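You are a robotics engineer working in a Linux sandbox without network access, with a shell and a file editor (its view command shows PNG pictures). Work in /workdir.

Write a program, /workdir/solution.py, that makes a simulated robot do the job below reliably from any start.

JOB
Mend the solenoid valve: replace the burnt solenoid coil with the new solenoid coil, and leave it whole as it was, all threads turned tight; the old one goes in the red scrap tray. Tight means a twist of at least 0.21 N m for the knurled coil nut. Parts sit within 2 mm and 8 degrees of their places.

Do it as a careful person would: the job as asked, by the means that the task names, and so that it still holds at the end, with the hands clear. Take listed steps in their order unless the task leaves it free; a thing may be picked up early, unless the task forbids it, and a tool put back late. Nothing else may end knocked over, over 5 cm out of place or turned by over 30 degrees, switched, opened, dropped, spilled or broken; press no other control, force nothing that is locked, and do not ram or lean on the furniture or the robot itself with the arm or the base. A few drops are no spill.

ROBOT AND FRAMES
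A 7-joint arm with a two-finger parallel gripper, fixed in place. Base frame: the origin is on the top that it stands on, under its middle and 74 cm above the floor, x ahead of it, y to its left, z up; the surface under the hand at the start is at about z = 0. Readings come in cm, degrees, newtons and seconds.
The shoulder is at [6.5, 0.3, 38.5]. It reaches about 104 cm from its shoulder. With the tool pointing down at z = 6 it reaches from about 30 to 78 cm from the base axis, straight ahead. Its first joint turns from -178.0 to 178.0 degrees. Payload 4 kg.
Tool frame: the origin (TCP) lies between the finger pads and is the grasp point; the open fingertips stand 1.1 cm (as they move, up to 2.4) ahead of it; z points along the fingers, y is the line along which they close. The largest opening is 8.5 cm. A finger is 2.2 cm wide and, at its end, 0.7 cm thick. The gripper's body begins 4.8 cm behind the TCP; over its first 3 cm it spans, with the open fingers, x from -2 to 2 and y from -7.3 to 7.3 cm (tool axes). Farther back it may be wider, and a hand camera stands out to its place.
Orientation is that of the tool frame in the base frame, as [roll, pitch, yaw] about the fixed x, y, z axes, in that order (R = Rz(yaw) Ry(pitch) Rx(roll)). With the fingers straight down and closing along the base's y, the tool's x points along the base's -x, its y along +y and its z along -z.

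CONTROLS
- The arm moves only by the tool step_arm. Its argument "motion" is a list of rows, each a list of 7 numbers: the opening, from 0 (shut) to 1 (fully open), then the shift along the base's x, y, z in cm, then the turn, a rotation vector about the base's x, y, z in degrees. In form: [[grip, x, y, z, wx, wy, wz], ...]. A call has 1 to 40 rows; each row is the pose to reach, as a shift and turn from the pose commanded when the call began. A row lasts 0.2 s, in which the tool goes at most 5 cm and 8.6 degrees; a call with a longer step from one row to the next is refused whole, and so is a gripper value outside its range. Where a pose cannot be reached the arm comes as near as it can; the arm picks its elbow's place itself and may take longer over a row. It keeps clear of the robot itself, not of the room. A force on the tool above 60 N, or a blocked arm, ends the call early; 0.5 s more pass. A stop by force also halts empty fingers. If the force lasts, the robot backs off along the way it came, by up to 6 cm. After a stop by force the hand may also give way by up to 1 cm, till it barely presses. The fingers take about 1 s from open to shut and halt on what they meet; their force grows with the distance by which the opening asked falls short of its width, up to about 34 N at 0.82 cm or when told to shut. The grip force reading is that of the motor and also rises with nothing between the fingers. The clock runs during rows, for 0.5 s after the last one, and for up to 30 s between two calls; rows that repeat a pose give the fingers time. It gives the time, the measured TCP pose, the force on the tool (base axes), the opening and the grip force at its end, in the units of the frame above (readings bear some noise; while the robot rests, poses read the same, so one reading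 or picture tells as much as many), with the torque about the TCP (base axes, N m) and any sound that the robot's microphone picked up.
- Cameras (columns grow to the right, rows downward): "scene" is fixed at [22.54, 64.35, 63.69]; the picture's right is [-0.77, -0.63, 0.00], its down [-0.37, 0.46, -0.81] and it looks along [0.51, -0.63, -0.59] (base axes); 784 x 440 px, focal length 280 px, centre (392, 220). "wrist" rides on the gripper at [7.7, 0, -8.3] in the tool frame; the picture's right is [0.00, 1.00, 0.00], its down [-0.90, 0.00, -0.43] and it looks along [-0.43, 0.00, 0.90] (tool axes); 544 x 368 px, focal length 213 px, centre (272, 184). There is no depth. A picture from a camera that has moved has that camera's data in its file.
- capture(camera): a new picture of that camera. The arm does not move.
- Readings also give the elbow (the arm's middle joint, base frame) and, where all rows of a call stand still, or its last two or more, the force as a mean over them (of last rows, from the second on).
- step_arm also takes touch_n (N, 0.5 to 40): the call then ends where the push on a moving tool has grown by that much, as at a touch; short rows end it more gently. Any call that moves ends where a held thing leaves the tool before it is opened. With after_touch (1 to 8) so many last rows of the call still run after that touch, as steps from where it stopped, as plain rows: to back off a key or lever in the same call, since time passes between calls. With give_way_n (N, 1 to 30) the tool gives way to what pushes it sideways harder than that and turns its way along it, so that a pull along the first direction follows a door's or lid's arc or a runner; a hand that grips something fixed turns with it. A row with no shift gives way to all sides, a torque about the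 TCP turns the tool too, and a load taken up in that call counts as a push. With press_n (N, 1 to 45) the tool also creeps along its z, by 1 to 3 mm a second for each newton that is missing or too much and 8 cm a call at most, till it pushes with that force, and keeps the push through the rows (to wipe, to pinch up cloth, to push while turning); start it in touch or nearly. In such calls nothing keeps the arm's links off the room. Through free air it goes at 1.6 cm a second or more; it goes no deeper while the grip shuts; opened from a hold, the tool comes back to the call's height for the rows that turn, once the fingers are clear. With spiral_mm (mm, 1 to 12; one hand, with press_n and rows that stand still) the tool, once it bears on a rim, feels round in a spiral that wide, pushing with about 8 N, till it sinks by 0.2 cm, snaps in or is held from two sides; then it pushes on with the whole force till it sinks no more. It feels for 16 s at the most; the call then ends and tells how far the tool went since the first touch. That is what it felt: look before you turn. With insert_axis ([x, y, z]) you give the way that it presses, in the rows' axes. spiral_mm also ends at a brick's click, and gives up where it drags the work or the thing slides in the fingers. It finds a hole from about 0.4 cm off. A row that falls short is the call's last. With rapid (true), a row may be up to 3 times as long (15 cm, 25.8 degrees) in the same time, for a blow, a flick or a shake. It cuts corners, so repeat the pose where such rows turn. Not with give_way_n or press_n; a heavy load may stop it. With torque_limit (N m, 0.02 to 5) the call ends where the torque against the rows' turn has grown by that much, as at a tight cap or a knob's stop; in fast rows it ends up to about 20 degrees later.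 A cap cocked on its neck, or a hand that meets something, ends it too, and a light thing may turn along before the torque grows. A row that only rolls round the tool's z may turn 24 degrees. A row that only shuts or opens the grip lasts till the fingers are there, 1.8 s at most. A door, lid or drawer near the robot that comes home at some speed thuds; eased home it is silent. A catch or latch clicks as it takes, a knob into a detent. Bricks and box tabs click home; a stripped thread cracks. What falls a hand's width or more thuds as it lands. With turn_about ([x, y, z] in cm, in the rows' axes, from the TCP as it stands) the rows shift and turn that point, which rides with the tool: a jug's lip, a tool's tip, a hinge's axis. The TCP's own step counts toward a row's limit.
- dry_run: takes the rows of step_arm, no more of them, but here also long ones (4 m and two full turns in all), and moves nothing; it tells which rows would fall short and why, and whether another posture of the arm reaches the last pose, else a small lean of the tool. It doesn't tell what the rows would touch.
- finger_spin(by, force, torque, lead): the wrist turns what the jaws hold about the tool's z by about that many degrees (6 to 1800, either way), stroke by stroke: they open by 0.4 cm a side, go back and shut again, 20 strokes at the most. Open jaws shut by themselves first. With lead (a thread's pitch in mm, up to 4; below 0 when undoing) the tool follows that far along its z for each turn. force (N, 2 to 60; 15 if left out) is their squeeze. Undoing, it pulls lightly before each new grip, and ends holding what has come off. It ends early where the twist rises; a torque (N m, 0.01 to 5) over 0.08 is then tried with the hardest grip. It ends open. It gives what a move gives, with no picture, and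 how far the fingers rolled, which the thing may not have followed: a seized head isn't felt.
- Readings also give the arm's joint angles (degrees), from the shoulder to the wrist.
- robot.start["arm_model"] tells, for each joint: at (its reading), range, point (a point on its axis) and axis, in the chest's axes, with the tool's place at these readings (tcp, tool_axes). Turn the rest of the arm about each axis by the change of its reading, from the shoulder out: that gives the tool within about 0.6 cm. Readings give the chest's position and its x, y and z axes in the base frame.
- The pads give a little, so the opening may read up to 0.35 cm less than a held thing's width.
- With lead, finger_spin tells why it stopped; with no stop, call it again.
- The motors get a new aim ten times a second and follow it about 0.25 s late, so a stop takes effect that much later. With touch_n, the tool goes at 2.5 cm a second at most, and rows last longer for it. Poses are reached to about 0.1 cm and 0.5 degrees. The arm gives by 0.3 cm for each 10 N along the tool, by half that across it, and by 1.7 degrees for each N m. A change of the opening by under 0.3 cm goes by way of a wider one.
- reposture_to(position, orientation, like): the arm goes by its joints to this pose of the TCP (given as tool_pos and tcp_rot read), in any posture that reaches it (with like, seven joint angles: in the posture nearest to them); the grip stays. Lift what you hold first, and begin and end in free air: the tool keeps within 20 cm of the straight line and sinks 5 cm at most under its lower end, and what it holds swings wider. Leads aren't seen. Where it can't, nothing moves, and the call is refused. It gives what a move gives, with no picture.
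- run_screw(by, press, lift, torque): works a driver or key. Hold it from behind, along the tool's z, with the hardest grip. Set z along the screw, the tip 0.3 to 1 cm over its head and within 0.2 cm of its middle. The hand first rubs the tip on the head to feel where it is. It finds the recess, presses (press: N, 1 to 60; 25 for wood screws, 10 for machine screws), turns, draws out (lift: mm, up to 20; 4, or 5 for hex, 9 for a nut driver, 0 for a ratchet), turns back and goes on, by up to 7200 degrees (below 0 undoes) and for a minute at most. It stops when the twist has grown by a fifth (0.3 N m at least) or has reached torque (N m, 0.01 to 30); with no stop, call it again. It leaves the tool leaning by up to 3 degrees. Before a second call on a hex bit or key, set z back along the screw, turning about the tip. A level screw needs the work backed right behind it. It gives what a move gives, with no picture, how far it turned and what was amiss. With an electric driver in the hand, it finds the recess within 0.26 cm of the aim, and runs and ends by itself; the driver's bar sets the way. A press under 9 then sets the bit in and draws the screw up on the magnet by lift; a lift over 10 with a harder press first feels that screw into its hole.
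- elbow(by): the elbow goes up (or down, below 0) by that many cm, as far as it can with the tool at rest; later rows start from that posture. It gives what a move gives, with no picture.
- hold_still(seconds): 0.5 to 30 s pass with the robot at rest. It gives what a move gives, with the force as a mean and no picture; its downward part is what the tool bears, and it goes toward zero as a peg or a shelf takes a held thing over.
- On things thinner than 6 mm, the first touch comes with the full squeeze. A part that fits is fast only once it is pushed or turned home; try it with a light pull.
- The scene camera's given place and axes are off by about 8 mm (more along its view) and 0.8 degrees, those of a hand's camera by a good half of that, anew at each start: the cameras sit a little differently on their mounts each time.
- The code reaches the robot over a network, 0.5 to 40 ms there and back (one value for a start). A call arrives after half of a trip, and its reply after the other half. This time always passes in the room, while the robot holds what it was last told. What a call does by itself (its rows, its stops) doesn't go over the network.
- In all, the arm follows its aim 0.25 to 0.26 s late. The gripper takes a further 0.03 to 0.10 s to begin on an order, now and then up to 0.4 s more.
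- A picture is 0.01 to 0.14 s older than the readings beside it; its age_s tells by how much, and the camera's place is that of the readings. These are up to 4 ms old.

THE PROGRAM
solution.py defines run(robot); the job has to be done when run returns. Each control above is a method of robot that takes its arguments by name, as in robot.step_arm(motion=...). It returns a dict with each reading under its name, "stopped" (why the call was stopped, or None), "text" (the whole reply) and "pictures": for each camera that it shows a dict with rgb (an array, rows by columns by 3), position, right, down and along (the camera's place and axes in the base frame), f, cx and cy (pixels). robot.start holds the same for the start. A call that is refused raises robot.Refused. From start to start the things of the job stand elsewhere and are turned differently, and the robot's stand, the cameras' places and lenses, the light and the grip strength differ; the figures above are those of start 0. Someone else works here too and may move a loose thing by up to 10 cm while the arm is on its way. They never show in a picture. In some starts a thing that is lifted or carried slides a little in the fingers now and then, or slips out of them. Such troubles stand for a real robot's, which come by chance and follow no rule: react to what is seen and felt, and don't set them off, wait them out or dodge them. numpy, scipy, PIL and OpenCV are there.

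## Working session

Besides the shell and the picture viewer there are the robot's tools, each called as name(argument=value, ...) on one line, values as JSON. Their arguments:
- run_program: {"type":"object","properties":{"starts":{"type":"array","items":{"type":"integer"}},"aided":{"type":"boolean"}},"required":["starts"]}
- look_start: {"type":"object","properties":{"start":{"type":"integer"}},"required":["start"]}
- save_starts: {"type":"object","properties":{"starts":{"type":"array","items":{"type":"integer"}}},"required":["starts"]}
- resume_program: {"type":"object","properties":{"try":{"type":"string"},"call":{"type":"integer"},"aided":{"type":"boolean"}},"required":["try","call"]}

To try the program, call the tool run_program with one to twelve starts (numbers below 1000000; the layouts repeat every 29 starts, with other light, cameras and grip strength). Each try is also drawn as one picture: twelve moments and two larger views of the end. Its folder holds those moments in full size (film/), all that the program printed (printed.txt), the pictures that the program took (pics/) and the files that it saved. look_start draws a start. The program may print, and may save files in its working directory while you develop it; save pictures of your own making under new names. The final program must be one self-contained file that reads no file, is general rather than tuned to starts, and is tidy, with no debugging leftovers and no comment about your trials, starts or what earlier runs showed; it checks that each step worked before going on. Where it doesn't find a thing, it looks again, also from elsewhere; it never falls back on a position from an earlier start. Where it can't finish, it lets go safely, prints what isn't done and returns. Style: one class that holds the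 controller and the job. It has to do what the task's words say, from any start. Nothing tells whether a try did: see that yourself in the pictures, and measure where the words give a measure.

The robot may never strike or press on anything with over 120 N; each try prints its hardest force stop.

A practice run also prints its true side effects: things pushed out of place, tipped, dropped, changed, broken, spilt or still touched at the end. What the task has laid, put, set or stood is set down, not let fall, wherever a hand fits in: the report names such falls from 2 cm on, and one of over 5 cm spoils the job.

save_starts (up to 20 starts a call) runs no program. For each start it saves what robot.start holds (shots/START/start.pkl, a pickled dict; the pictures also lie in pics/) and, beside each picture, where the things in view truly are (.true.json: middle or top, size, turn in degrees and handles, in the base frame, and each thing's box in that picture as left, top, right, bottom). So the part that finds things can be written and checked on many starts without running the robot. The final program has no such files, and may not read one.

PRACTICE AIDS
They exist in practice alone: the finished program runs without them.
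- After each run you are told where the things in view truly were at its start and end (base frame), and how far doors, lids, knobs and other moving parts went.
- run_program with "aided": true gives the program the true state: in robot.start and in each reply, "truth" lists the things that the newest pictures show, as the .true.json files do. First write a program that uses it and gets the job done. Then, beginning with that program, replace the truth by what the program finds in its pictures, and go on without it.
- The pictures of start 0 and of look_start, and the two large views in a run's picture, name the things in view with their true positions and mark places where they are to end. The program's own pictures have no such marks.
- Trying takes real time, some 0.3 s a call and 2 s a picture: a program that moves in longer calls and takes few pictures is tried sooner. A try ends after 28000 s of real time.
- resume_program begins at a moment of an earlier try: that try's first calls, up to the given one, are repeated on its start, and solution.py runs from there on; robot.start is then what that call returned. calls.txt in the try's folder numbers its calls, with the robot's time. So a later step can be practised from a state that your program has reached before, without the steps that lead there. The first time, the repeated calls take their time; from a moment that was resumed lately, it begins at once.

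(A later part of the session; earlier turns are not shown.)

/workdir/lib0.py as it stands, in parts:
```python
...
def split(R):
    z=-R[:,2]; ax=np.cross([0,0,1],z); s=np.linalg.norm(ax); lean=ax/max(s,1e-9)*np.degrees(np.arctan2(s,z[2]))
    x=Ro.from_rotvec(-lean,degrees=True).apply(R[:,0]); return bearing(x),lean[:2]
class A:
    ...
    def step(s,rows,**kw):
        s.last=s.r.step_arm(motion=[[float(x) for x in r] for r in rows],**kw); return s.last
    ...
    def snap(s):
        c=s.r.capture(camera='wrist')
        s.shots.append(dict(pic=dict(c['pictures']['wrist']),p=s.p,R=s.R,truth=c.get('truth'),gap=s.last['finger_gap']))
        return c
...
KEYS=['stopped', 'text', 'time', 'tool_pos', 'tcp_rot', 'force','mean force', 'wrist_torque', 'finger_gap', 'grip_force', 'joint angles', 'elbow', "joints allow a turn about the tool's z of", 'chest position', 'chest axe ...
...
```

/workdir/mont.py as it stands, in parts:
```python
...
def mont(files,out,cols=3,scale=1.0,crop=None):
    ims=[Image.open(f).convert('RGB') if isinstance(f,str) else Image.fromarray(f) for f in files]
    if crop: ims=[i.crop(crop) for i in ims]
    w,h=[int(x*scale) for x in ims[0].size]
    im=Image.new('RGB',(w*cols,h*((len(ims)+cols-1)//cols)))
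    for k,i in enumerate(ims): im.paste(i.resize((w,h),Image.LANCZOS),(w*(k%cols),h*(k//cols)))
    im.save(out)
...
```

```bash
cd /workdir; cat > slides.py <<'EOF'
import re,sys,glob,numpy as np
for d in sorted(glob.glob(f'runs/{sys.argv[1]}_start*')):
    prev=None; out=[]
    for l in open(d+'/printed.txt'):
        m=re.match(r'\s+hand (\w+) (.*?) \[(.*?)\] yaw (\S+) tilt (\S+) gap (\S+).* t ([\d.]+)',l)
        if not m: continue
        cur=(m[2],np.array(m[3].split(),float),float(m[4]),float(m[5]))
        if prev and m[1] not in('grip','off') and prev[0]==cur[0] and (np.abs(cur[1]-prev[1]).max()>0.19 or abs(cur[2]-prev[2])>2 or (abs(cur[3]-prev[3])>2 and 'burnt' not in m[2])):
            out.append(f'{m[1]} {m[2][:9]} d={np.round(cur[1]-prev[1],2)} yaw{cur[2]-prev[2]:.0f} tilt{cur[3]:.0f} t{m[7]}')
        prev=cur
    print(d[5:],' | '.join(out))
EOF
python3 slides.py 015; grep -E 'enter|seat t|hand over' runs/015_start7/printed.txt | cut -c1-200; grep -h LOST runs/015*/printed.txt | cut -c1-40; ls runs/015_start7; grep -c pull runs/015*/printed.txt | tr '\n' ' '
```

```text
015_start0 
015_start1 carry solenoid  d=[-0.06 -0.03 -0.07] yaw360 tilt0 t241.1 | seat solenoid  d=[-0.02  0.01 -0.01] yaw-360 tilt0 t250.3 | up coil spac d=[1.00e-02 5.80e-01 1.96e+01] yaw1 tilt0 t270.4
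015_start10 
015_start11 
015_start12 
015_start2 carry burnt sol d=[-0.04  0.04  0.09] yaw-3 tilt8 t215.2 | up solenoid  d=[-3.44 -2.4  18.37] yaw6 tilt0 t240.6
015_start3 low burnt sol d=[-0.22 -0.02  0.16] yaw0 tilt5 t217.1 | up solenoid  d=[-0.04 -0.06  0.26] yaw-2 tilt2 t240.1
015_start5 up knurled c d=[-0.02 -0.03  0.35] yaw-1 tilt1 t158.9 | up solenoid  d=[-1.03  0.65 20.43] yaw-8 tilt0 t302.3
015_start6 
015_start7 low solenoid  d=[-0.05  0.01  0.13] yaw-4 tilt2 t176.9 | up knurled c d=[-4.5  -1.18 21.4 ] yaw254 tilt180 t306.7
015_start8 
015_start9 up solenoid  d=[-0.11 -1.42 18.66] yaw1 tilt0 t232.4
    hand over solenoid coil [-0.053  0.003  3.45 ] yaw 8 tilt 0 gap 4.15  t 240.8
enter t 243.4 [34.12, 48.14, 21.29] [179.9, 0.1, -7.7] F [0.0, 0.3, -2.3] T [-0.02, -0.02, 0.01] gap 4.15 40.2 q [74, 46, 27, 79, -22, 61, -51] stopped in row 5: the force on the tool changed by as mu
seat t 244.3 [34.14, 48.14, 21.25] [179.7, 0.0, -8.0] F [-0.7, -0.1, -2.0] T [-0.05, 0.0, 0.01] gap 4.15 39.9 q [74, 46, 27, 79, -22, 61, -52] stopped in row 2: the force on the tool changed by as muc
    hand over coil spacer [ 0.03  -0.027  2.   ] yaw -1 tilt 1 gap 4.17  t 263.1
enter t 266.6 [33.98, 47.95, 16.82] [-179.9, 0.0, 0.1] F [-0.12, 3.34, -0.27] T [0.07, 0.03, -0.01] gap 4.17 38.8 q [72, 48, 23, 82, -21, 54, -44]  
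seat t 269.6 [34.07, 47.97, 12.27] [-179.9, 0.0, 0.2] F [-0.5, 1.2, 1.7] T [0.0, 0.02, -0.01] gap 4.17 38.6 q [71, 52, 21, 83, -22, 49, -42] stopped in row 12: the force on the tool changed by as much
    hand over solenoid coil [0.033 0.01  1.6  ] yaw 0 tilt 0 gap 4.17  t 287.4
enter t 290.8 [34.0, 48.04, 18.55] [179.9, 0.1, 0.2] F [-1.86, -0.04, 0.44] T [-0.05, 0.09, -0.04] gap 4.17 38.6 q [72, 47, 23, 81, -20, 57, -45]  
seat t 291.8 [34.02, 48.03, 18.58] [179.8, 0.1, 0.3] F [-2.0, 0.1, 0.2] T [0.04, 0.05, 0.04] gap 4.17 38.2 q [72, 47, 23, 80, -20, 57, -45] stopped in row 2: the force on the tool changed by as much a
LOST t 272.9 [59.42, 15.63, 21.55] [-179
    a.last=robot.hold_still(seconds=2); 
LOST t 243.1 [32.1, 50.05, 23.92] [-180.
    a.last=robot.hold_still(seconds=2); 
LOST t 304.9 [65.89, 12.0, 24.16] [-179.
    a.last=robot.hold_still(seconds=2); 
LOST t 309.2 [47.97, 47.91, 23.94] [179.
    a.last=robot.hold_still(seconds=2); 
LOST t 234.9 [16.59, 70.54, 24.38] [179.
    a.last=robot.hold_still(seconds=2); 
calls.txt
film
film.png
pics
printed.txt
shots.pkl
solution.py
runs/015_start0/printed.txt:3 runs/015_start1/printed.txt:3 runs/015_start10/printed.txt:3 runs/015_start11/printed.txt:3 runs/015_start12/printed.txt:3 runs/015_start2/printed.txt:3 runs/015_start3/printed.txt:3 runs/015_start5/printed.txt:3 runs/015_start6/printed.txt:3 runs/015_start7/printed.txt:3 runs/015_start8/printed.txt:3 runs/015_start9/printed.txt:3 
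```

```bash
cd /workdir; tail -12 runs/015_start7/calls.txt | tr '\n' ';'; tail -12 runs/015_start2/calls.txt | tr '\n' ';'; cat lib0.py > solution.py; cat >> solution.py <<'EOF'
def run(robot):
    a=A(robot); a.last=robot.hold_still(seconds=0.5); a.grip=0
    p=a.p
    for k in range(12):
        a.step([[0,0,0,1.0,0,0,0]])
        c=a.snap(); t=min([t for t in c['truth'] if 'centre' in t],key=lambda t:np.linalg.norm(np.array(t['centre'])-p))
        print(a.last['time'],round(a.p[2]-p[2],1),a.last['finger_gap'],t['centre'],t['yaw'],t['tilt'],(a.last['stopped'] or '')[:30],{k:v for k,v in a.last.items() if k not in KEYS and 'stopped' not in k} or '')
EOF
```

```text
215 299.9 s capture;216 301.4 s step_arm;217 302.5 s step_arm;218 304.2 s step_arm;219 304.2 s capture;220 306.7 s step_arm;221 306.7 s capture;222 309.2 s hold_still;223 311.3 s step_arm;224 311.3 s capture;225 312.6 s step_arm;226 312.7 s capture;143 234.5 s capture;144 236.0 s step_arm;145 237.2 s step_arm;146 238.7 s step_arm;147 238.7 s capture;148 240.6 s step_arm;149 240.6 s capture;150 243.1 s hold_still;151 245.1 s step_arm;152 245.1 s capture;153 246.4 s step_arm;154 246.4 s capture;
```

resume_program(try="015_start7", call=219, aided=true)

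```text
start 7: the program ran to its end; ended at 322 s after 25 calls; force stops 2, the hardest at 75 N; side effects: none; picture: runs/016_start7/film.png
truly, at the start (base frame, cm): solenoid coil middle [37.9, 30.0, 2.2], turned 99.0 degrees; coil spacer middle [34.0, 48.0, 10.3], turned 90.0 degrees; solenoid coil middle [34.5, 48.0, 12.8], turned 90.0 degrees; knurled coil nut middle [34.0, 48.0, 15.8], turned 90.0 degrees; burnt solenoid coil middle [34.5, 48.0, 7.7], turned 90.0 degrees; red scrap tray top [31.0, 75.0, 0.4], turned 90.0 degrees
truly, at the end (base frame, cm): solenoid coil middle [29.8, 32.9, 2.2], turned 107.0 degrees; coil spacer middle [34.0, 48.0, 10.3], turned 90.0 degrees; solenoid coil middle [50.4, 40.7, 2.2], turned 124.0 degrees; knurled coil nut middle [47.9, 48.1, 0.9], turned -36.0 degrees; burnt solenoid coil middle [34.5, 48.0, 7.7], turned 90.0 degrees; red scrap tray top [31.0, 75.0, 0.4], turned 90.0 degrees; leaflet middle [12.7, 49.0, 13.3], turned 93.0 degrees; scrap tray middle [31.0, 75.0, 1.5], turned 90.0 degrees
313.2 0.4 2.47 [34.5, 48.0, 7.7] 90.0 0  {'stops so far': '4, the hardest at 75 N'}
313.9 0.5 0.53 [34.5, 48.0, 7.7] 90.0 0  {'stops so far': '4, the hardest at 75 N'}
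315.1 0.8 0.0 [34.5, 48.0, 7.7] 90.0 0 stopped in row 1: the held thi {'stops so far': '4, the hardest at 75 N'}
315.8 1.7 0.0 [34.5, 48.0, 7.7] 90.0 0  {'stops so far': '4, the hardest at 75 N'}
316.5 2.8 0.0 [34.5, 48.0, 7.7] 90.0 0  {'stops so far': '4, the hardest at 75 N'}
317.3 3.9 0.0 [34.5, 48.0, 7.7] 90.0 0  {'stops so far': '4, the hardest at 75 N'}
318.0 4.8 0.0 [34.5, 48.0, 7.7] 90.0 0  {'stops so far': '4, the hardest at 75 N'}
318.7 5.8 0.0 [34.5, 48.0, 7.7] 90.0 0  {'stops so far': '4, the hardest at 75 N'}
319.4 6.7 0.0 [34.5, 48.0, 7.7] 90.0 0  {'stops so far': '4, the hardest at 75 N'}
320.1 7.8 0.0 [34.5, 48.0, 7.7] 90.0 0  {'stops so far': '4, the hardest at 75 N'}
320.9 8.9 0.0 [34.5, 48.0, 7.7] 90.0 0  {'stops so far': '4, the hardest at 75 N'}
321.6 9.8 0.0 [34.5, 48.0, 7.7] 90.0 0  {'stops so far': '4, the hardest at 75 N'}
```

resume_program(try="015_start2", call=147, aided=true)

```text
start 2: the program ran to its end; ended at 249 s after 25 calls; force stops 0; side effects: none; picture: runs/017_start2/film.png
truly, at the start (base frame, cm): solenoid coil middle [32.2, 49.7, 2.2], turned 20.0 degrees; coil spacer middle [19.0, 53.0, 10.3], turned 90.0 degrees; solenoid coil middle [19.5, 53.0, 12.8], turned 90.0 degrees; knurled coil nut middle [19.0, 53.0, 15.8], turned 90.0 degrees; burnt solenoid coil middle [19.5, 53.0, 7.7], turned 90.0 degrees; red scrap tray top [16.0, 80.0, 0.4], turned 90.0 degrees; leaflet middle [-15.6, 46.0, 13.3], turned 88.0 degrees
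truly, at the end (base frame, cm): solenoid coil middle [32.2, 49.7, 2.2], turned 20.0 degrees; coil spacer middle [33.1, 35.0, 0.5], turned 90.0 degrees; solenoid coil middle [41.6, 53.1, 2.2], turned 90.0 degrees; knurled coil nut middle [33.1, 62.2, 0.9], turned -48.0 degrees; burnt solenoid coil middle [15.7, 78.9, 2.6], turned 164.0 degrees; red scrap tray top [16.0, 80.0, 0.4], turned 90.0 degrees; scrap tray middle [16.0, 80.0, 1.5], turned 90.0 degrees
240.3 1.1 0.0 [32.2, 49.7, 2.2] 20.0 0  
241.1 2.0 0.0 [32.2, 49.7, 2.2] 20.0 0  
241.8 2.9 0.0 [32.2, 49.7, 2.2] 20.0 0  
242.6 4.0 0.0 [32.2, 49.7, 2.2] 20.0 0  
243.3 5.0 0.0 [32.2, 49.7, 2.2] 20.0 0  
244.1 6.0 0.0 [32.2, 49.7, 2.2] 20.0 0  
244.8 6.9 0.0 [32.2, 49.7, 2.2] 20.0 0  
245.6 7.9 0.0 [32.2, 49.7, 2.2] 20.0 0  
246.4 9.0 0.0 [32.2, 49.7, 2.2] 20.0 0  
247.1 10.0 0.0 [32.2, 49.7, 2.2] 20.0 0  
247.9 11.0 0.0 [32.2, 49.7, 2.2] 20.0 0  
248.6 11.9 0.0 [32.2, 49.7, 2.2] 20.0 0
```

```bash
cd /workdir; ls runs/017_start2/pics | head -8; ls runs/017_start2/film runs/016_start7/film | tr '\n' ' '; sed -n '140,152p' runs/017_start2/calls.txt | tr '\n' ';'; python3 -c "
import glob,mont,pickle
f=sorted(glob.glob('runs/017_start2/pics/*wrist.png')); s=pickle.load(open('runs/015_start2/shots.pkl','rb'))
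s7=pickle.load(open('runs/015_start7/shots.pkl','rb'))
mont.mont([x['pic']['rgb'] for x in s[-5:-2]]+f[:3]+[x['pic']['rgb'] for x in s7[-4:-1]],'v/a.png',3,0.8)"; grep -n -B1 -A1 'hand' runs/015_start2/printed.txt | tail -8 | cut -c1-150
```

```text
179_wrist.json
179_wrist.png
182_wrist.json
182_wrist.png
184_wrist.json
184_wrist.png
186_wrist.json
186_wrist.png
runs/016_start7/film: 00_0s.png 01_22s.png 02_49s.png 03_66s.png 04_86s.png 05_104s.png 06_131s.png 07_157s.png 08_188s.png 09_225s.png 10_280s.png 11_322s.png  runs/017_start2/film: 00_0s.png 01_20s.png 02_41s.png 03_59s.png 04_76s.png 05_95s.png 06_113s.png 07_135s.png 08_160s.png 09_188s.png 10_222s.png 11_249s.png 140 232.3 s step_arm;141 232.3 s capture;142 234.1 s step_arm;143 234.1 s capture;144 235.6 s step_arm;145 236.8 s step_arm;146 238.5 s step_arm;147 238.5 s capture;148 239.6 s hold_still;149 240.3 s step_arm;150 240.3 s capture;151 241.1 s step_arm;152 241.1 s capture;26:    hand up solenoid coil [-3.411 -2.412 21.782] yaw 6 tilt 0 gap 0.03 stopped in row 7: the held thing left the tool; th t 240.6
27-LOST t 243.1 [32.1, 50.05, 23.92] [-180.0, 0.2, -70.1] F [0.09, -0.09, -0.14] T [0.02, -0.01, -0.02] gap 0.03 31.1 q [89, 51, 54, 76, -42, 73, -103
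--
49-  File "solution.py", line 123, in fetch
50:    a.go(p+z*Z,az,v=2); a.go(p+z*Z,az); a.jaw(0); hand(name,'grip'); a.go(p+24*Z,az); hand(name,'up')
51-                                                                                      ~~~~^^^^^^^^^^^
52:  File "solution.py", line 74, in hand
53-    a.last=robot.hold_still(seconds=2); a.show('LOST'); a.jaw(1); tr(a); a.go(np.r_[a.p[:2],30]); tr(a); raise RuntimeError('lost')
```

View /workdir/v/a.png

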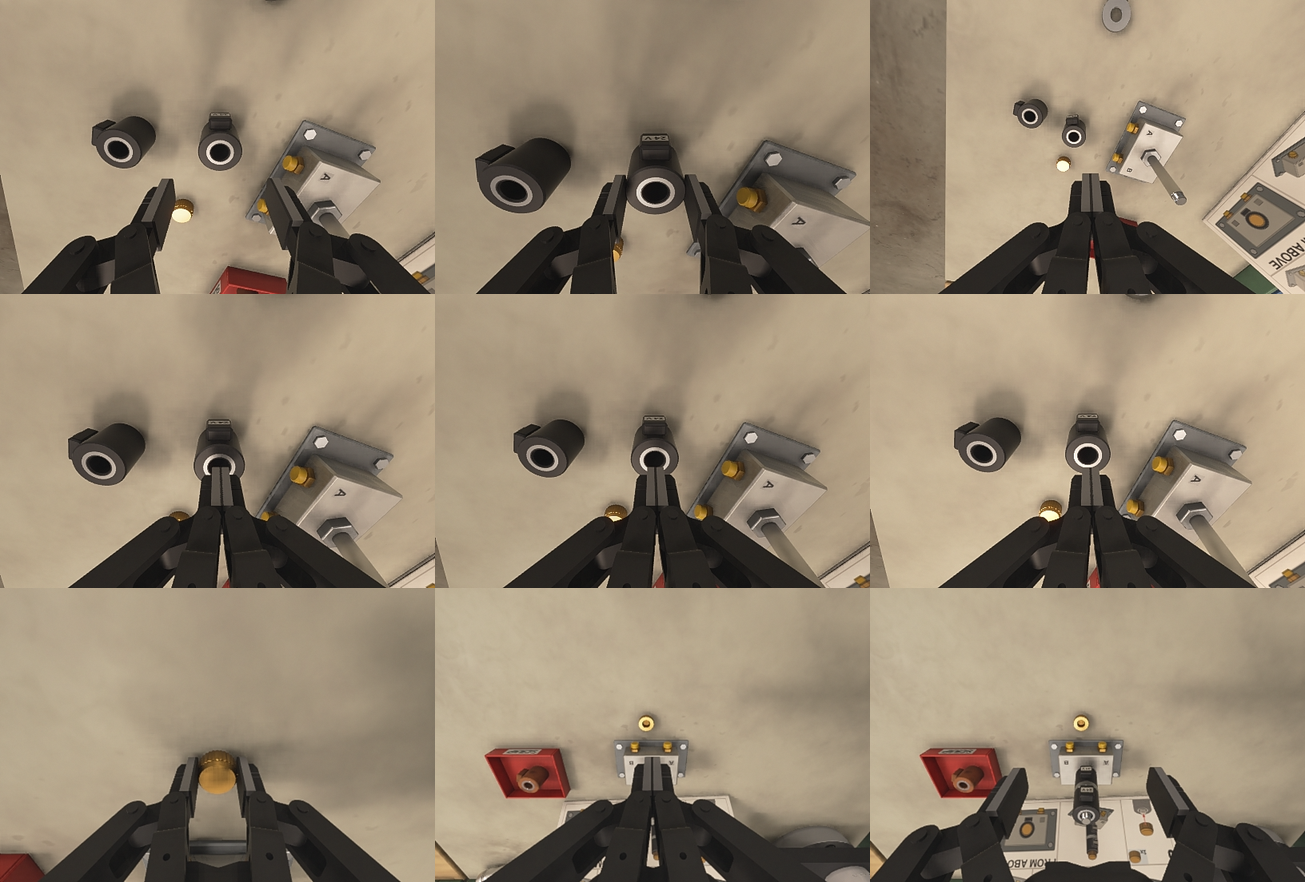

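```bash
cd /workdir; ls; cat lib0.py; cat kin.py; cat mont.py
```

```text
kin.py
lib0.py
mont.py
pics
runs
shots
slides.py
solution.py
start0
v
import numpy as np, pickle, time
from scipy.spatial.transform import Rotation as Ro
np.set_printoptions(precision=3, suppress=True, linewidth=200)
def wrap(a): return (a+180)%360-180
def bearing(p): return np.degrees(np.arctan2(p[1],p[0]))
def down(yaw, lean=(0,0)):
    return Ro.from_rotvec([lean[0],lean[1],0],degrees=True).as_matrix() @ Ro.from_euler('z', yaw, degrees=True).as_matrix() @ np.diag([1.,-1,-1])
def split(R):
    z=-R[:,2]; ax=np.cross([0,0,1],z); s=np.linalg.norm(ax); lean=ax/max(s,1e-9)*np.degrees(np.arctan2(s,z[2]))
    x=Ro.from_rotvec(-lean,degrees=True).apply(R[:,0]); return bearing(x),lean[:2]
class A:
    def __init__(s, robot):
        s.r=robot; s.last=robot.start; s.grip=1.0; s.shots=[]; s.t0=time.time()
    @property
    def p(s): return np.array(s.last['tool_pos'],float)
    @property
    def R(s): return Ro.from_euler('xyz', s.last['tcp_rot'], degrees=True).as_matrix()
    @property
    def az(s): return split(s.R)[0]
    def rel(s):
        r=wrap(s.az-bearing(s.p)); j=s.last['joint angles'][6]
        return r+360*np.round((j-r)/360)
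    def step(s,rows,**kw):
        s.last=s.r.step_arm(motion=[[float(x) for x in r] for r in rows],**kw); return s.last
    def go(s,p,az=None,lean=(0,0),grip=None,v=4.0,w=8.0,hold=2,**kw):
        if grip is not None: s.grip=grip
        p=np.array(p,float); d=p-s.p; a0,l0=split(s.R); R0=s.R
        if az is None: da=0; dl=np.zeros(2)
        else:
            da=wrap(az-bearing(p))-s.rel()+wrap(bearing(p)-bearing(s.p)); dl=np.array(lean)-l0
        n=int(max(1,np.ceil(np.linalg.norm(d)/v),np.ceil((abs(da)+np.linalg.norm(dl))/w)))
        n=min(n,40-hold)
        rows=[[s.grip,*(d*k/n),*Ro.from_matrix(down(a0+da*k/n,l0+dl*k/n)@R0.T).as_rotvec(degrees=True)] for k in list(range(1,n+1))+[n]*hold]
        return s.step(rows,**kw)
    def jaw(s,g,n=2):
        s.grip=g; return s.step([[g,0,0,0,0,0,0]]*n)
    def roll(s,by,dz=0,w=20,hold=1,**kw):
        n=int(np.ceil(abs(by)/w))
        return s.step([[s.grip,0,0,dz*k/n,0,0,by*k/n] for k in list(range(1,n+1))+[n]*hold],**kw)
    def show(s,tag=''):
        l=s.last
        print(tag,'t',l['time'],l['tool_pos'],l['tcp_rot'],'F',l.get('mean force',l['force']),'T',l['wrist_torque'],'gap',l['finger_gap'],l['grip_force'],'q',[round(x) for x in l['joint angles']],(l['stopped'] or '')[:60],{k:v for k,v in l.items() if k not in KEYS and not k.startswith('stopped')} or '')
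    def snap(s):
        c=s.r.capture(camera='wrist')
        s.shots.append(dict(pic=dict(c['pictures']['wrist']),p=s.p,R=s.R,truth=c.get('truth'),gap=s.last['finger_gap']))
        return c
    def save(s,name='shots.pkl'):
        pickle.dump(s.shots,open(name,'wb')); print('real',time.time()-s.t0)
KEYS=['stopped', 'text', 'time', 'tool_pos', 'tcp_rot', 'force','mean force', 'wrist_torque', 'finger_gap', 'grip_force', 'joint angles', 'elbow', "joints allow a turn about the tool's z of", 'chest position', 'chest axes', 'truth', 'pictures']
def tr(a,name=''):
    c=a.snap()
    for t in c.get('truth',[]):
        if name in t['name'] and 'tilt' in t and 'leaf' not in t['name'] and 'tray' not in t['name']: print('   ',t['name'],t['centre'],t['yaw'],t['tilt'],t['foot_top_z'])
import numpy as np, pickle, json
from scipy.spatial.transform import Rotation as Ro
from scipy.optimize import least_squares
np.set_printoptions(precision=1, suppress=True, linewidth=200)
from lib0 import down
np.set_printoptions(precision=1, suppress=True, linewidth=200)
def model(s):
    m=s['arm_model']; c=np.array(s['chest position'])
    def fk(q,pts=False):
        R=np.eye(3); t=np.zeros(3); P=[]
        for k in range(7):
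            Rk=Ro.from_rotvec(np.array(m['axis'][k])*np.radians(q[k]-m['at'][k])).as_matrix(); p=np.array(m['point'][k])
            P.append(R@p+t+c)
            t=t+R@(p-Rk@p); R=R@Rk
        if pts: return np.array(P)
        return R@np.array(m['tcp'])+t+c, R@np.array(m['tool_axes']).T
    return fk
def truth(i):
    d={}
    for c in ('scene','wrist'):
        for t in json.load(open(f'shots/{i}/pics/000_{c}.true.json'))['things']:
            n=t['name']
            if n=='solenoid coil' and t['centre'][2]<4: n='new'
            d[n]=t
    return d
if __name__=='__main__':
    s=pickle.load(open('shots/0/start.pkl','rb')); fk=model(s)
    print(fk([0]*7), fk([0]*7,True)); print(fk([0,30,0,90,0,60,0]))
    print(fk([-3.1, 29.7, 24.9, 86.1, -13.0, 67.1, -149.7]))
    for i in range(40):
        s=pickle.load(open(f'shots/{i}/start.pkl','rb')); d=truth(i)
        n=d['knurled coil nut']; o=np.array(n['centre'][:2]); y=n['yaw']; R=Ro.from_euler('z',y,degrees=True).as_matrix()[:2,:2]
        L=lambda k:(R.T@(np.array(d[k]['centre'][:2])-o),(d[k]['yaw']-y+180)%360-180) if k in d else None
        print(i,np.array(s['joint angles']),s['elbow'],'base',R.T@-o,'new',L('new'),'leaf',L('leaflet'))
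import sys,glob
from PIL import Image
def mont(files,out,cols=3,scale=1.0,crop=None):
    ims=[Image.open(f).convert('RGB') if isinstance(f,str) else Image.fromarray(f) for f in files]
    if crop: ims=[i.crop(crop) for i in ims]
    w,h=[int(x*scale) for x in ims[0].size]
    im=Image.new('RGB',(w*cols,h*((len(ims)+cols-1)//cols)))
    for k,i in enumerate(ims): im.paste(i.resize((w,h),Image.LANCZOS),(w*(k%cols),h*(k//cols)))
    im.save(out)
if __name__=='__main__':
    mont(sys.argv[4:],sys.argv[1],int(sys.argv[2]),float(sys.argv[3]))
```

```bash
cd /workdir; cat runs/015_start6/solution.py; ls runs; ls runs/015_start6
```

```text
import numpy as np, pickle, time
from scipy.spatial.transform import Rotation as Ro
np.set_printoptions(precision=3, suppress=True, linewidth=200)
def wrap(a): return (a+180)%360-180
def bearing(p): return np.degrees(np.arctan2(p[1],p[0]))
def down(yaw, lean=(0,0)):
    return Ro.from_rotvec([lean[0],lean[1],0],degrees=True).as_matrix() @ Ro.from_euler('z', yaw, degrees=True).as_matrix() @ np.diag([1.,-1,-1])
def split(R):
    z=-R[:,2]; ax=np.cross([0,0,1],z); s=np.linalg.norm(ax); lean=ax/max(s,1e-9)*np.degrees(np.arctan2(s,z[2]))
    x=Ro.from_rotvec(-lean,degrees=True).apply(R[:,0]); return bearing(x),lean[:2]
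class A:
    def __init__(s, robot):
        s.r=robot; s.last=robot.start; s.grip=1.0; s.shots=[]; s.t0=time.time()
    @property
    def p(s): return np.array(s.last['tool_pos'],float)
    @property
    def R(s): return Ro.from_euler('xyz', s.last['tcp_rot'], degrees=True).as_matrix()
    @property
    def az(s): return split(s.R)[0]
    def rel(s):
        r=wrap(s.az-bearing(s.p)); j=s.last['joint angles'][6]
        return r+360*np.round((j-r)/360)
    def step(s,rows,**kw):
        s.last=s.r.step_arm(motion=[[float(x) for x in r] for r in rows],**kw); return s.last
    def go(s,p,az=None,lean=(0,0),grip=None,v=4.0,w=8.0,hold=2,**kw):
        if grip is not None: s.grip=grip
        p=np.array(p,float); d=p-s.p; a0,l0=split(s.R); R0=s.R
        if az is None: da=0; dl=np.zeros(2)
        else:
            da=wrap(az-bearing(p))-s.rel()+wrap(bearing(p)-bearing(s.p)); dl=np.array(lean)-l0
        n=int(max(1,np.ceil(np.linalg.norm(d)/v),np.ceil((abs(da)+np.linalg.norm(dl))/w)))
        n=min(n,40-hold)
        rows=[[s.grip,*(d*k/n),*Ro.from_matrix(down(a0+da*k/n,l0+dl*k/n)@R0.T).as_rotvec(degrees=True)] for k in list(range(1,n+1))+[n]*hold]
        return s.step(rows,**kw)
    def jaw(s,g,n=2):
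        s.grip=g; return s.step([[g,0,0,0,0,0,0]]*n)
    def roll(s,by,dz=0,w=20,hold=1,**kw):
        n=int(np.ceil(abs(by)/w))
        return s.step([[s.grip,0,0,dz*k/n,0,0,by*k/n] for k in list(range(1,n+1))+[n]*hold],**kw)
    def show(s,tag=''):
        l=s.last
        print(tag,'t',l['time'],l['tool_pos'],l['tcp_rot'],'F',l.get('mean force',l['force']),'T',l['wrist_torque'],'gap',l['finger_gap'],l['grip_force'],'q',[round(x) for x in l['joint angles']],(l['stopped'] or '')[:60],{k:v for k,v in l.items() if k not in KEYS and not k.startswith('stopped')} or '')
    def snap(s):
        c=s.r.capture(camera='wrist')
        s.shots.append(dict(pic=dict(c['pictures']['wrist']),p=s.p,R=s.R,truth=c.get('truth'),gap=s.last['finger_gap']))
        return c
    def save(s,name='shots.pkl'):
        pickle.dump(s.shots,open(name,'wb')); print('real',time.time()-s.t0)
KEYS=['stopped', 'text', 'time', 'tool_pos', 'tcp_rot', 'force','mean force', 'wrist_torque', 'finger_gap', 'grip_force', 'joint angles', 'elbow', "joints allow a turn about the tool's z of", 'chest position', 'chest axes', 'truth', 'pictures']
def tr(a,name=''):
    c=a.snap()
    for t in c.get('truth',[]):
        if name in t['name'] and 'tilt' in t and 'leaf' not in t['name'] and 'tray' not in t['name']: print('   ',t['name'],t['centre'],t['yaw'],t['tilt'],t['foot_top_z'])
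def u(a): return np.array([np.cos(np.radians(a)),np.sin(np.radians(a)),0])
Z=np.array([0,0,1.])
def run(robot):
    a=A(robot)
    try: job(a,robot)
    finally: a.save()
def job(a,robot):
    def things(tag):
        c=a.snap(); a.shots[-1]['tag']=tag; return c['truth']
    def axis(t):
        c=np.array(t['centre']); 
        if 'solenoid' in t['name']: c=c+0.5*u(t['yaw']+90)
        return c
    def near(name,p,tag):
        T=[t for t in things(tag) if t['name']==name]
        if not T: raise RuntimeError('not seen '+name)
        return min(T,key=lambda t:np.linalg.norm(axis(t)-p))
    def hand(name,tag):
        t=near(name,a.p,tag); print('    hand',tag,name,a.R.T@(axis(t)-a.p),'yaw',round(wrap(t['yaw']-90-a.az)),'tilt',t['tilt'],'gap',a.last['finger_gap'],(a.last['stopped'] or '')[:50],'t',a.last['time'])
        if a.last['finger_gap']<1: 
            a.last=robot.hold_still(seconds=2); a.show('LOST'); a.jaw(1); tr(a); a.go(np.r_[a.p[:2],30]); tr(a); raise RuntimeError('lost')
        return t
    T=robot.start['truth']
    nut=[t for t in T if 'nut' in t['name']][0]; o=np.array(nut['centre'])*[1,1,0]; lug=nut['yaw']-90; b=bearing(o)
    new=[t for t in T if t['name']=='solenoid coil' and t['centre'][2]<4][0]
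    a.go(np.r_[a.p[:2],42]); things('start42')
    b0=bearing(a.p)
    a.last=robot.reposture_to(position=list(map(float,48*u(b0)+42*Z)),orientation=[180,0,float(wrap(b0+90))],like=[b0,20,0,80,0,80,90]); a.show('rep'); things('survey')
    a.go(a.p,b0-90); things('survey')
    a.go(o+34*Z,lug); tray=[t for t in things('over') if t['name']=='red scrap tray']
    tray=np.array((tray or [t for t in T if t['name']=='red scrap tray'])[0]['top'])*[1,1,0]
    s=np.sign(wrap(lug-b))
    for az,z,back in ((lug,24,7.7),(lug,20.5,0),(b,21,3),(b-s*110,20.5,0),(b-s*110,27,4)):
        a.go(o+z*Z-back*u(az),az); things('calib')
    a.go(o+21*Z,b-110,grip=0.5); a.go(o+17.65*Z,b-110,v=1.5); a.go(o+17.65*Z,b-110)
    for k in range(14):
        a.jaw(0); a.roll(220,dz=0.09,w=14)
        if k>=7:
            z=a.p[2]; a.step([[0,0,0,0.2*j,0,0,0] for j in (1,2,3,3,3,3)]); a.show(' pull')
            if a.p[2]-z>0.35: break
            a.step([[0,0,0,-0.6,0,0,0]]*2)
        a.jaw(0.47); a.roll(-220,w=14); a.go(o+(17.65+0.092*(k+1))*Z,b-110)
    N,C,S,B='knurled coil nut','solenoid coil','coil spacer','burnt solenoid coil'
    hand(N,'off'); a.go(o+22*Z,v=1.5); a.go(o+22*Z,lug); hand(N,'up')
    spots=[o+x*u(lug+90)+y*u(lug) for x in (0,-9,9,-18,18) for y in (14,22)]
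    spots=[p for p in spots if 43<np.linalg.norm(p)<73 and np.linalg.norm((p-axis(new))[:2])>9]
    spots.sort(key=lambda p:np.linalg.norm(p-o))
    def park(name,p,z,g):
        a.go(p+a.p[2]*Z,lug); hand(name,'carry'); a.go(p+(z+1.2)*Z,lug); hand(name,'low')
        a.go(p+(z-0.8)*Z,lug,v=0.3,touch_n=3); a.show('set'); a.jaw(g); a.go(p+(z+6)*Z,lug); things('parked'); a.go(p+22*Z,lug)
    def take(name,z,top):
        a.go(o+20*Z,lug,grip=0.7); things('stem'); a.go(o+z*Z,lug,v=2); a.go(o+z*Z,lug); a.jaw(0); hand(name,'grip')
        a.go(o+top*Z,lug,v=1.5); hand(name,'up')
    park(N,spots[0],2.6,0.55)
    take(C,14.5,22); park(C,spots[1],3.8,0.7)
    take(S,12.2,21); park(S,spots[2],2.35,0.7)
    take(B,11.4,23.5)
    r=np.linalg.norm(tray); bt=bearing(tray); p=tray*(r-1.5)/r; L=np.degrees(np.arcsin(max(0,r-1.5-75)/31)); lean=L*u(bt-90)[:2]
    az=bt if L>0 else lug
    a.go(p+18*Z,az,lean); hand(B,'carry'); a.go(p+8*Z,az,lean); hand(B,'low'); a.go(p+5*Z,az,lean,v=0.3,touch_n=3); a.show('set'); a.jaw(0.7); a.go(p+12*Z,az,lean); things('tray'); a.go(p+23*Z,az,lean)
    def fetch(name,p,z,g):
        a.go(o+24*Z,lug,grip=g); t=near(name,p,'over')
        p=axis(t)*[1,1,0]; az=lug
        if name==C:
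            c=[t['yaw']-90+d for d in (0,180,30,-30,150,210,90,-90)]
            c=[x for x in c if abs(wrap(x-bearing(p)))<140 and abs(wrap(x-t['yaw']+90+lug-b))<360 and abs(wrap(lug+x-t['yaw']+90-b))<150 and np.linalg.norm(p+9*u(x)-o)>9 and (p+9*u(x)-o)@u(lug)>-11]
            az=c[0]
        a.go(p+24*Z,az); t=near(name,p,'above'); p=axis(t)*[1,1,0]
        a.go(p+(z+5)*Z,az); t=near(name,p,'close'); p=axis(t)*[1,1,0]
        a.go(p+z*Z,az,v=2); a.go(p+z*Z,az); a.jaw(0); hand(name,'grip'); a.go(p+24*Z,az); hand(name,'up')
        return lug+(az-t['yaw']+90 if name==C else 0)
    def put(name,az,z0,z1):
        a.go(o+24*Z,az); hand(name,'carry'); a.go(o+z0*Z,az); t=hand(name,'over')
        d=(o-axis(t))*[1,1,0]; a.go(a.p+d,az)
        a.go(a.p*[1,1,0]+(z0-2)*Z,az,v=0.3,touch_n=6); a.show('enter'); a.go(a.p*[1,1,0]+z1*Z,az,v=0.5,touch_n=6); a.show('seat'); hand(name,'seat')
        a.jaw(0.7); a.go(o+20*Z,az); a.go(o+20*Z,lug); things('placed')
    az=fetch(C,axis(new),5.6,0.75); put(C,az,22,11.3)
    az=fetch(S,spots[2],2.4,0.75); put(S,az,19,11.8)
    az=fetch(C,spots[1],3.8,0.75); put(C,az,20.3,14)
    fetch(N,spots[0],2.6,0.6); a.go(o+22*Z,b+110); a.go(o+19.4*Z,b+110); t=hand(N,'over'); a.go(a.p+(o-axis(t))*[1,1,0],b+110)
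    a.go(a.p+[0,0,-1.8],None,v=0.2,touch_n=4); a.show('touch')
    for k in range(14):
        a.roll(-220,dz=-0.09,w=14,torque_limit=0.15); a.show('turn')
        if a.last['stopped']: break
        a.jaw(0.47); a.roll(220,w=14); a.go(np.r_[o[:2],a.p[2]],b+110); a.jaw(0)
    for tq in (0.42,0.3):
        a.last=robot.finger_spin(by=90,force=30,lead=1.5,torque=tq); a.show(tq); tr(a,'nut')
    a.go(o+22*Z); a.go(o+26*Z,lug); things('end')
003_start4
004_start4
005_start4
006_start4
007_start4
008_start0
009_start4
010_start4
011_start4
012_start4
013_start4
014_start4
015_start0
015_start1
015_start10
015_start11
015_start12
015_start2
015_start3
015_start5
015_start6
015_start7
015_start8
015_start9
016_start7
017_start2
calls.txt
film
film.png
pics
printed.txt
shots.pkl
solution.py
```

View /workdir/start0/pics/000_wrist.png

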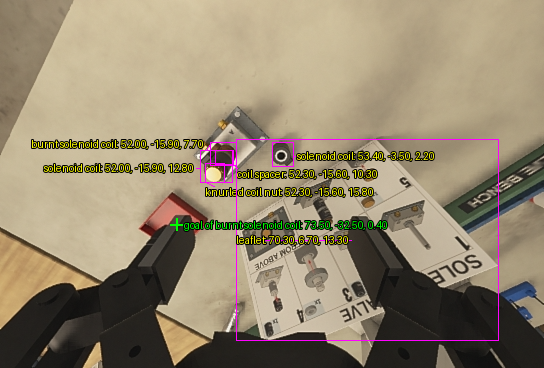

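View /workdir/start0/pics/000_scene.png

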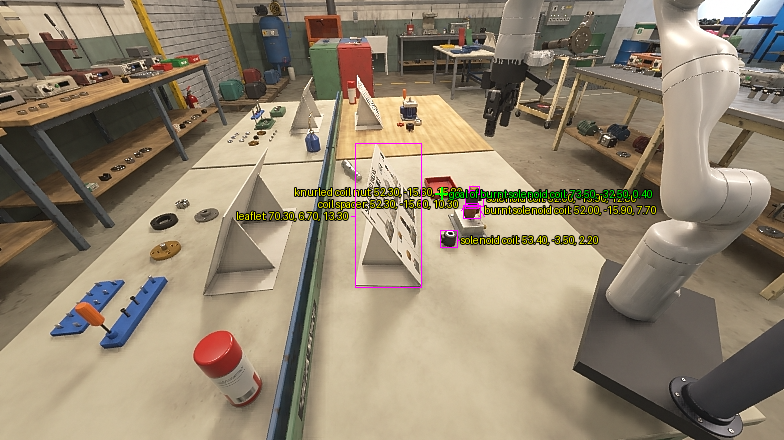

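```bash
cd /workdir; cat > ds.py <<'E'
import pickle, numpy as np
def load(i): return pickle.load(open(f'runs/015_start{i}/shots.pkl','rb'))
E
python -c "
from ds import *
from mont import mont
s=load(6)
print([(k,x['tag']) for k,x in enumerate(s)])
print(s[0]['pic'].keys())
mont([x['pic']['rgb'] for x in s[:9]],'v/a.png',3,1.0)
"
```

```text
Traceback (most recent call last):
  File "<string>", line 5, in <module>
    print([(k,x['tag']) for k,x in enumerate(s)])
              ~^^^^^^^
KeyError: 'tag'
```

View /workdir/v/a.png

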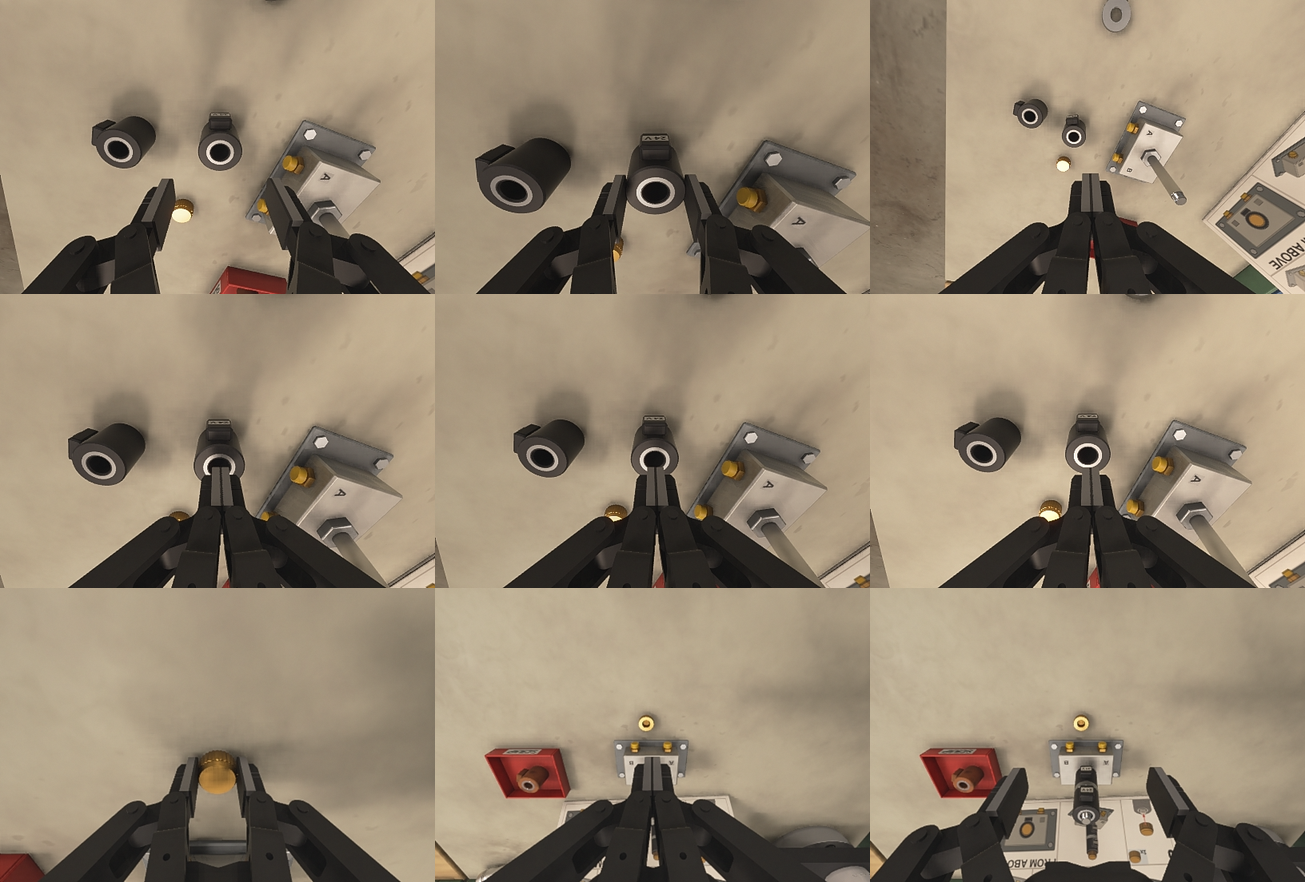

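```bash
cd /workdir; python -c "
from ds import *
from mont import mont
for i in (0,1,2,3,5,6,7,8,9,10,11,12): print(i,len(load(i)))
s=load(6)
print([(k,x.get('tag')) for k,x in enumerate(s)])
print(s[0]['pic'].keys())
mont([x['pic']['rgb'] for x in s[:9]],'v/a.png',3,1.0)
"
```

```text
0 33
1 48
2 39
3 42
5 57
6 68
7 66
8 68
9 39
10 68
11 68
12 68
[(0, 'start42'), (1, 'survey'), (2, 'survey'), (3, 'over'), (4, 'calib'), (5, 'calib'), (6, 'calib'), (7, 'calib'), (8, 'calib'), (9, 'off'), (10, 'up'), (11, 'carry'), (12, 'low'), (13, 'parked'), (14, 'stem'), (15, 'grip'), (16, 'up'), (17, 'carry'), (18, 'low'), (19, 'parked'), (20, 'stem'), (21, 'grip'), (22, 'up'), (23, 'carry'), (24, 'low'), (25, 'parked'), (26, 'stem'), (27, 'grip'), (28, 'up'), (29, 'carry'), (30, 'low'), (31, 'tray'), (32, 'over'), (33, 'above'), (34, 'close'), (35, 'grip'), (36, 'up'), (37, 'carry'), (38, 'over'), (39, 'seat'), (40, 'placed'), (41, 'over'), (42, 'above'), (43, 'close'), (44, 'grip'), (45, 'up'), (46, 'carry'), (47, 'over'), (48, 'seat'), (49, 'placed'), (50, 'over'), (51, 'above'), (52, 'close'), (53, 'grip'), (54, 'up'), (55, 'carry'), (56, 'over'), (57, 'seat'), (58, 'placed'), (59, 'over'), (60, 'above'), (61, 'close'), (62, 'grip'), (63, 'up'), (64, 'over'), (65, None), (66, None), (67, 'end')]
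dict_keys(['position', 'right', 'down', 'along', 'f', 'cx', 'cy', 'age_s', 'rgb'])
```

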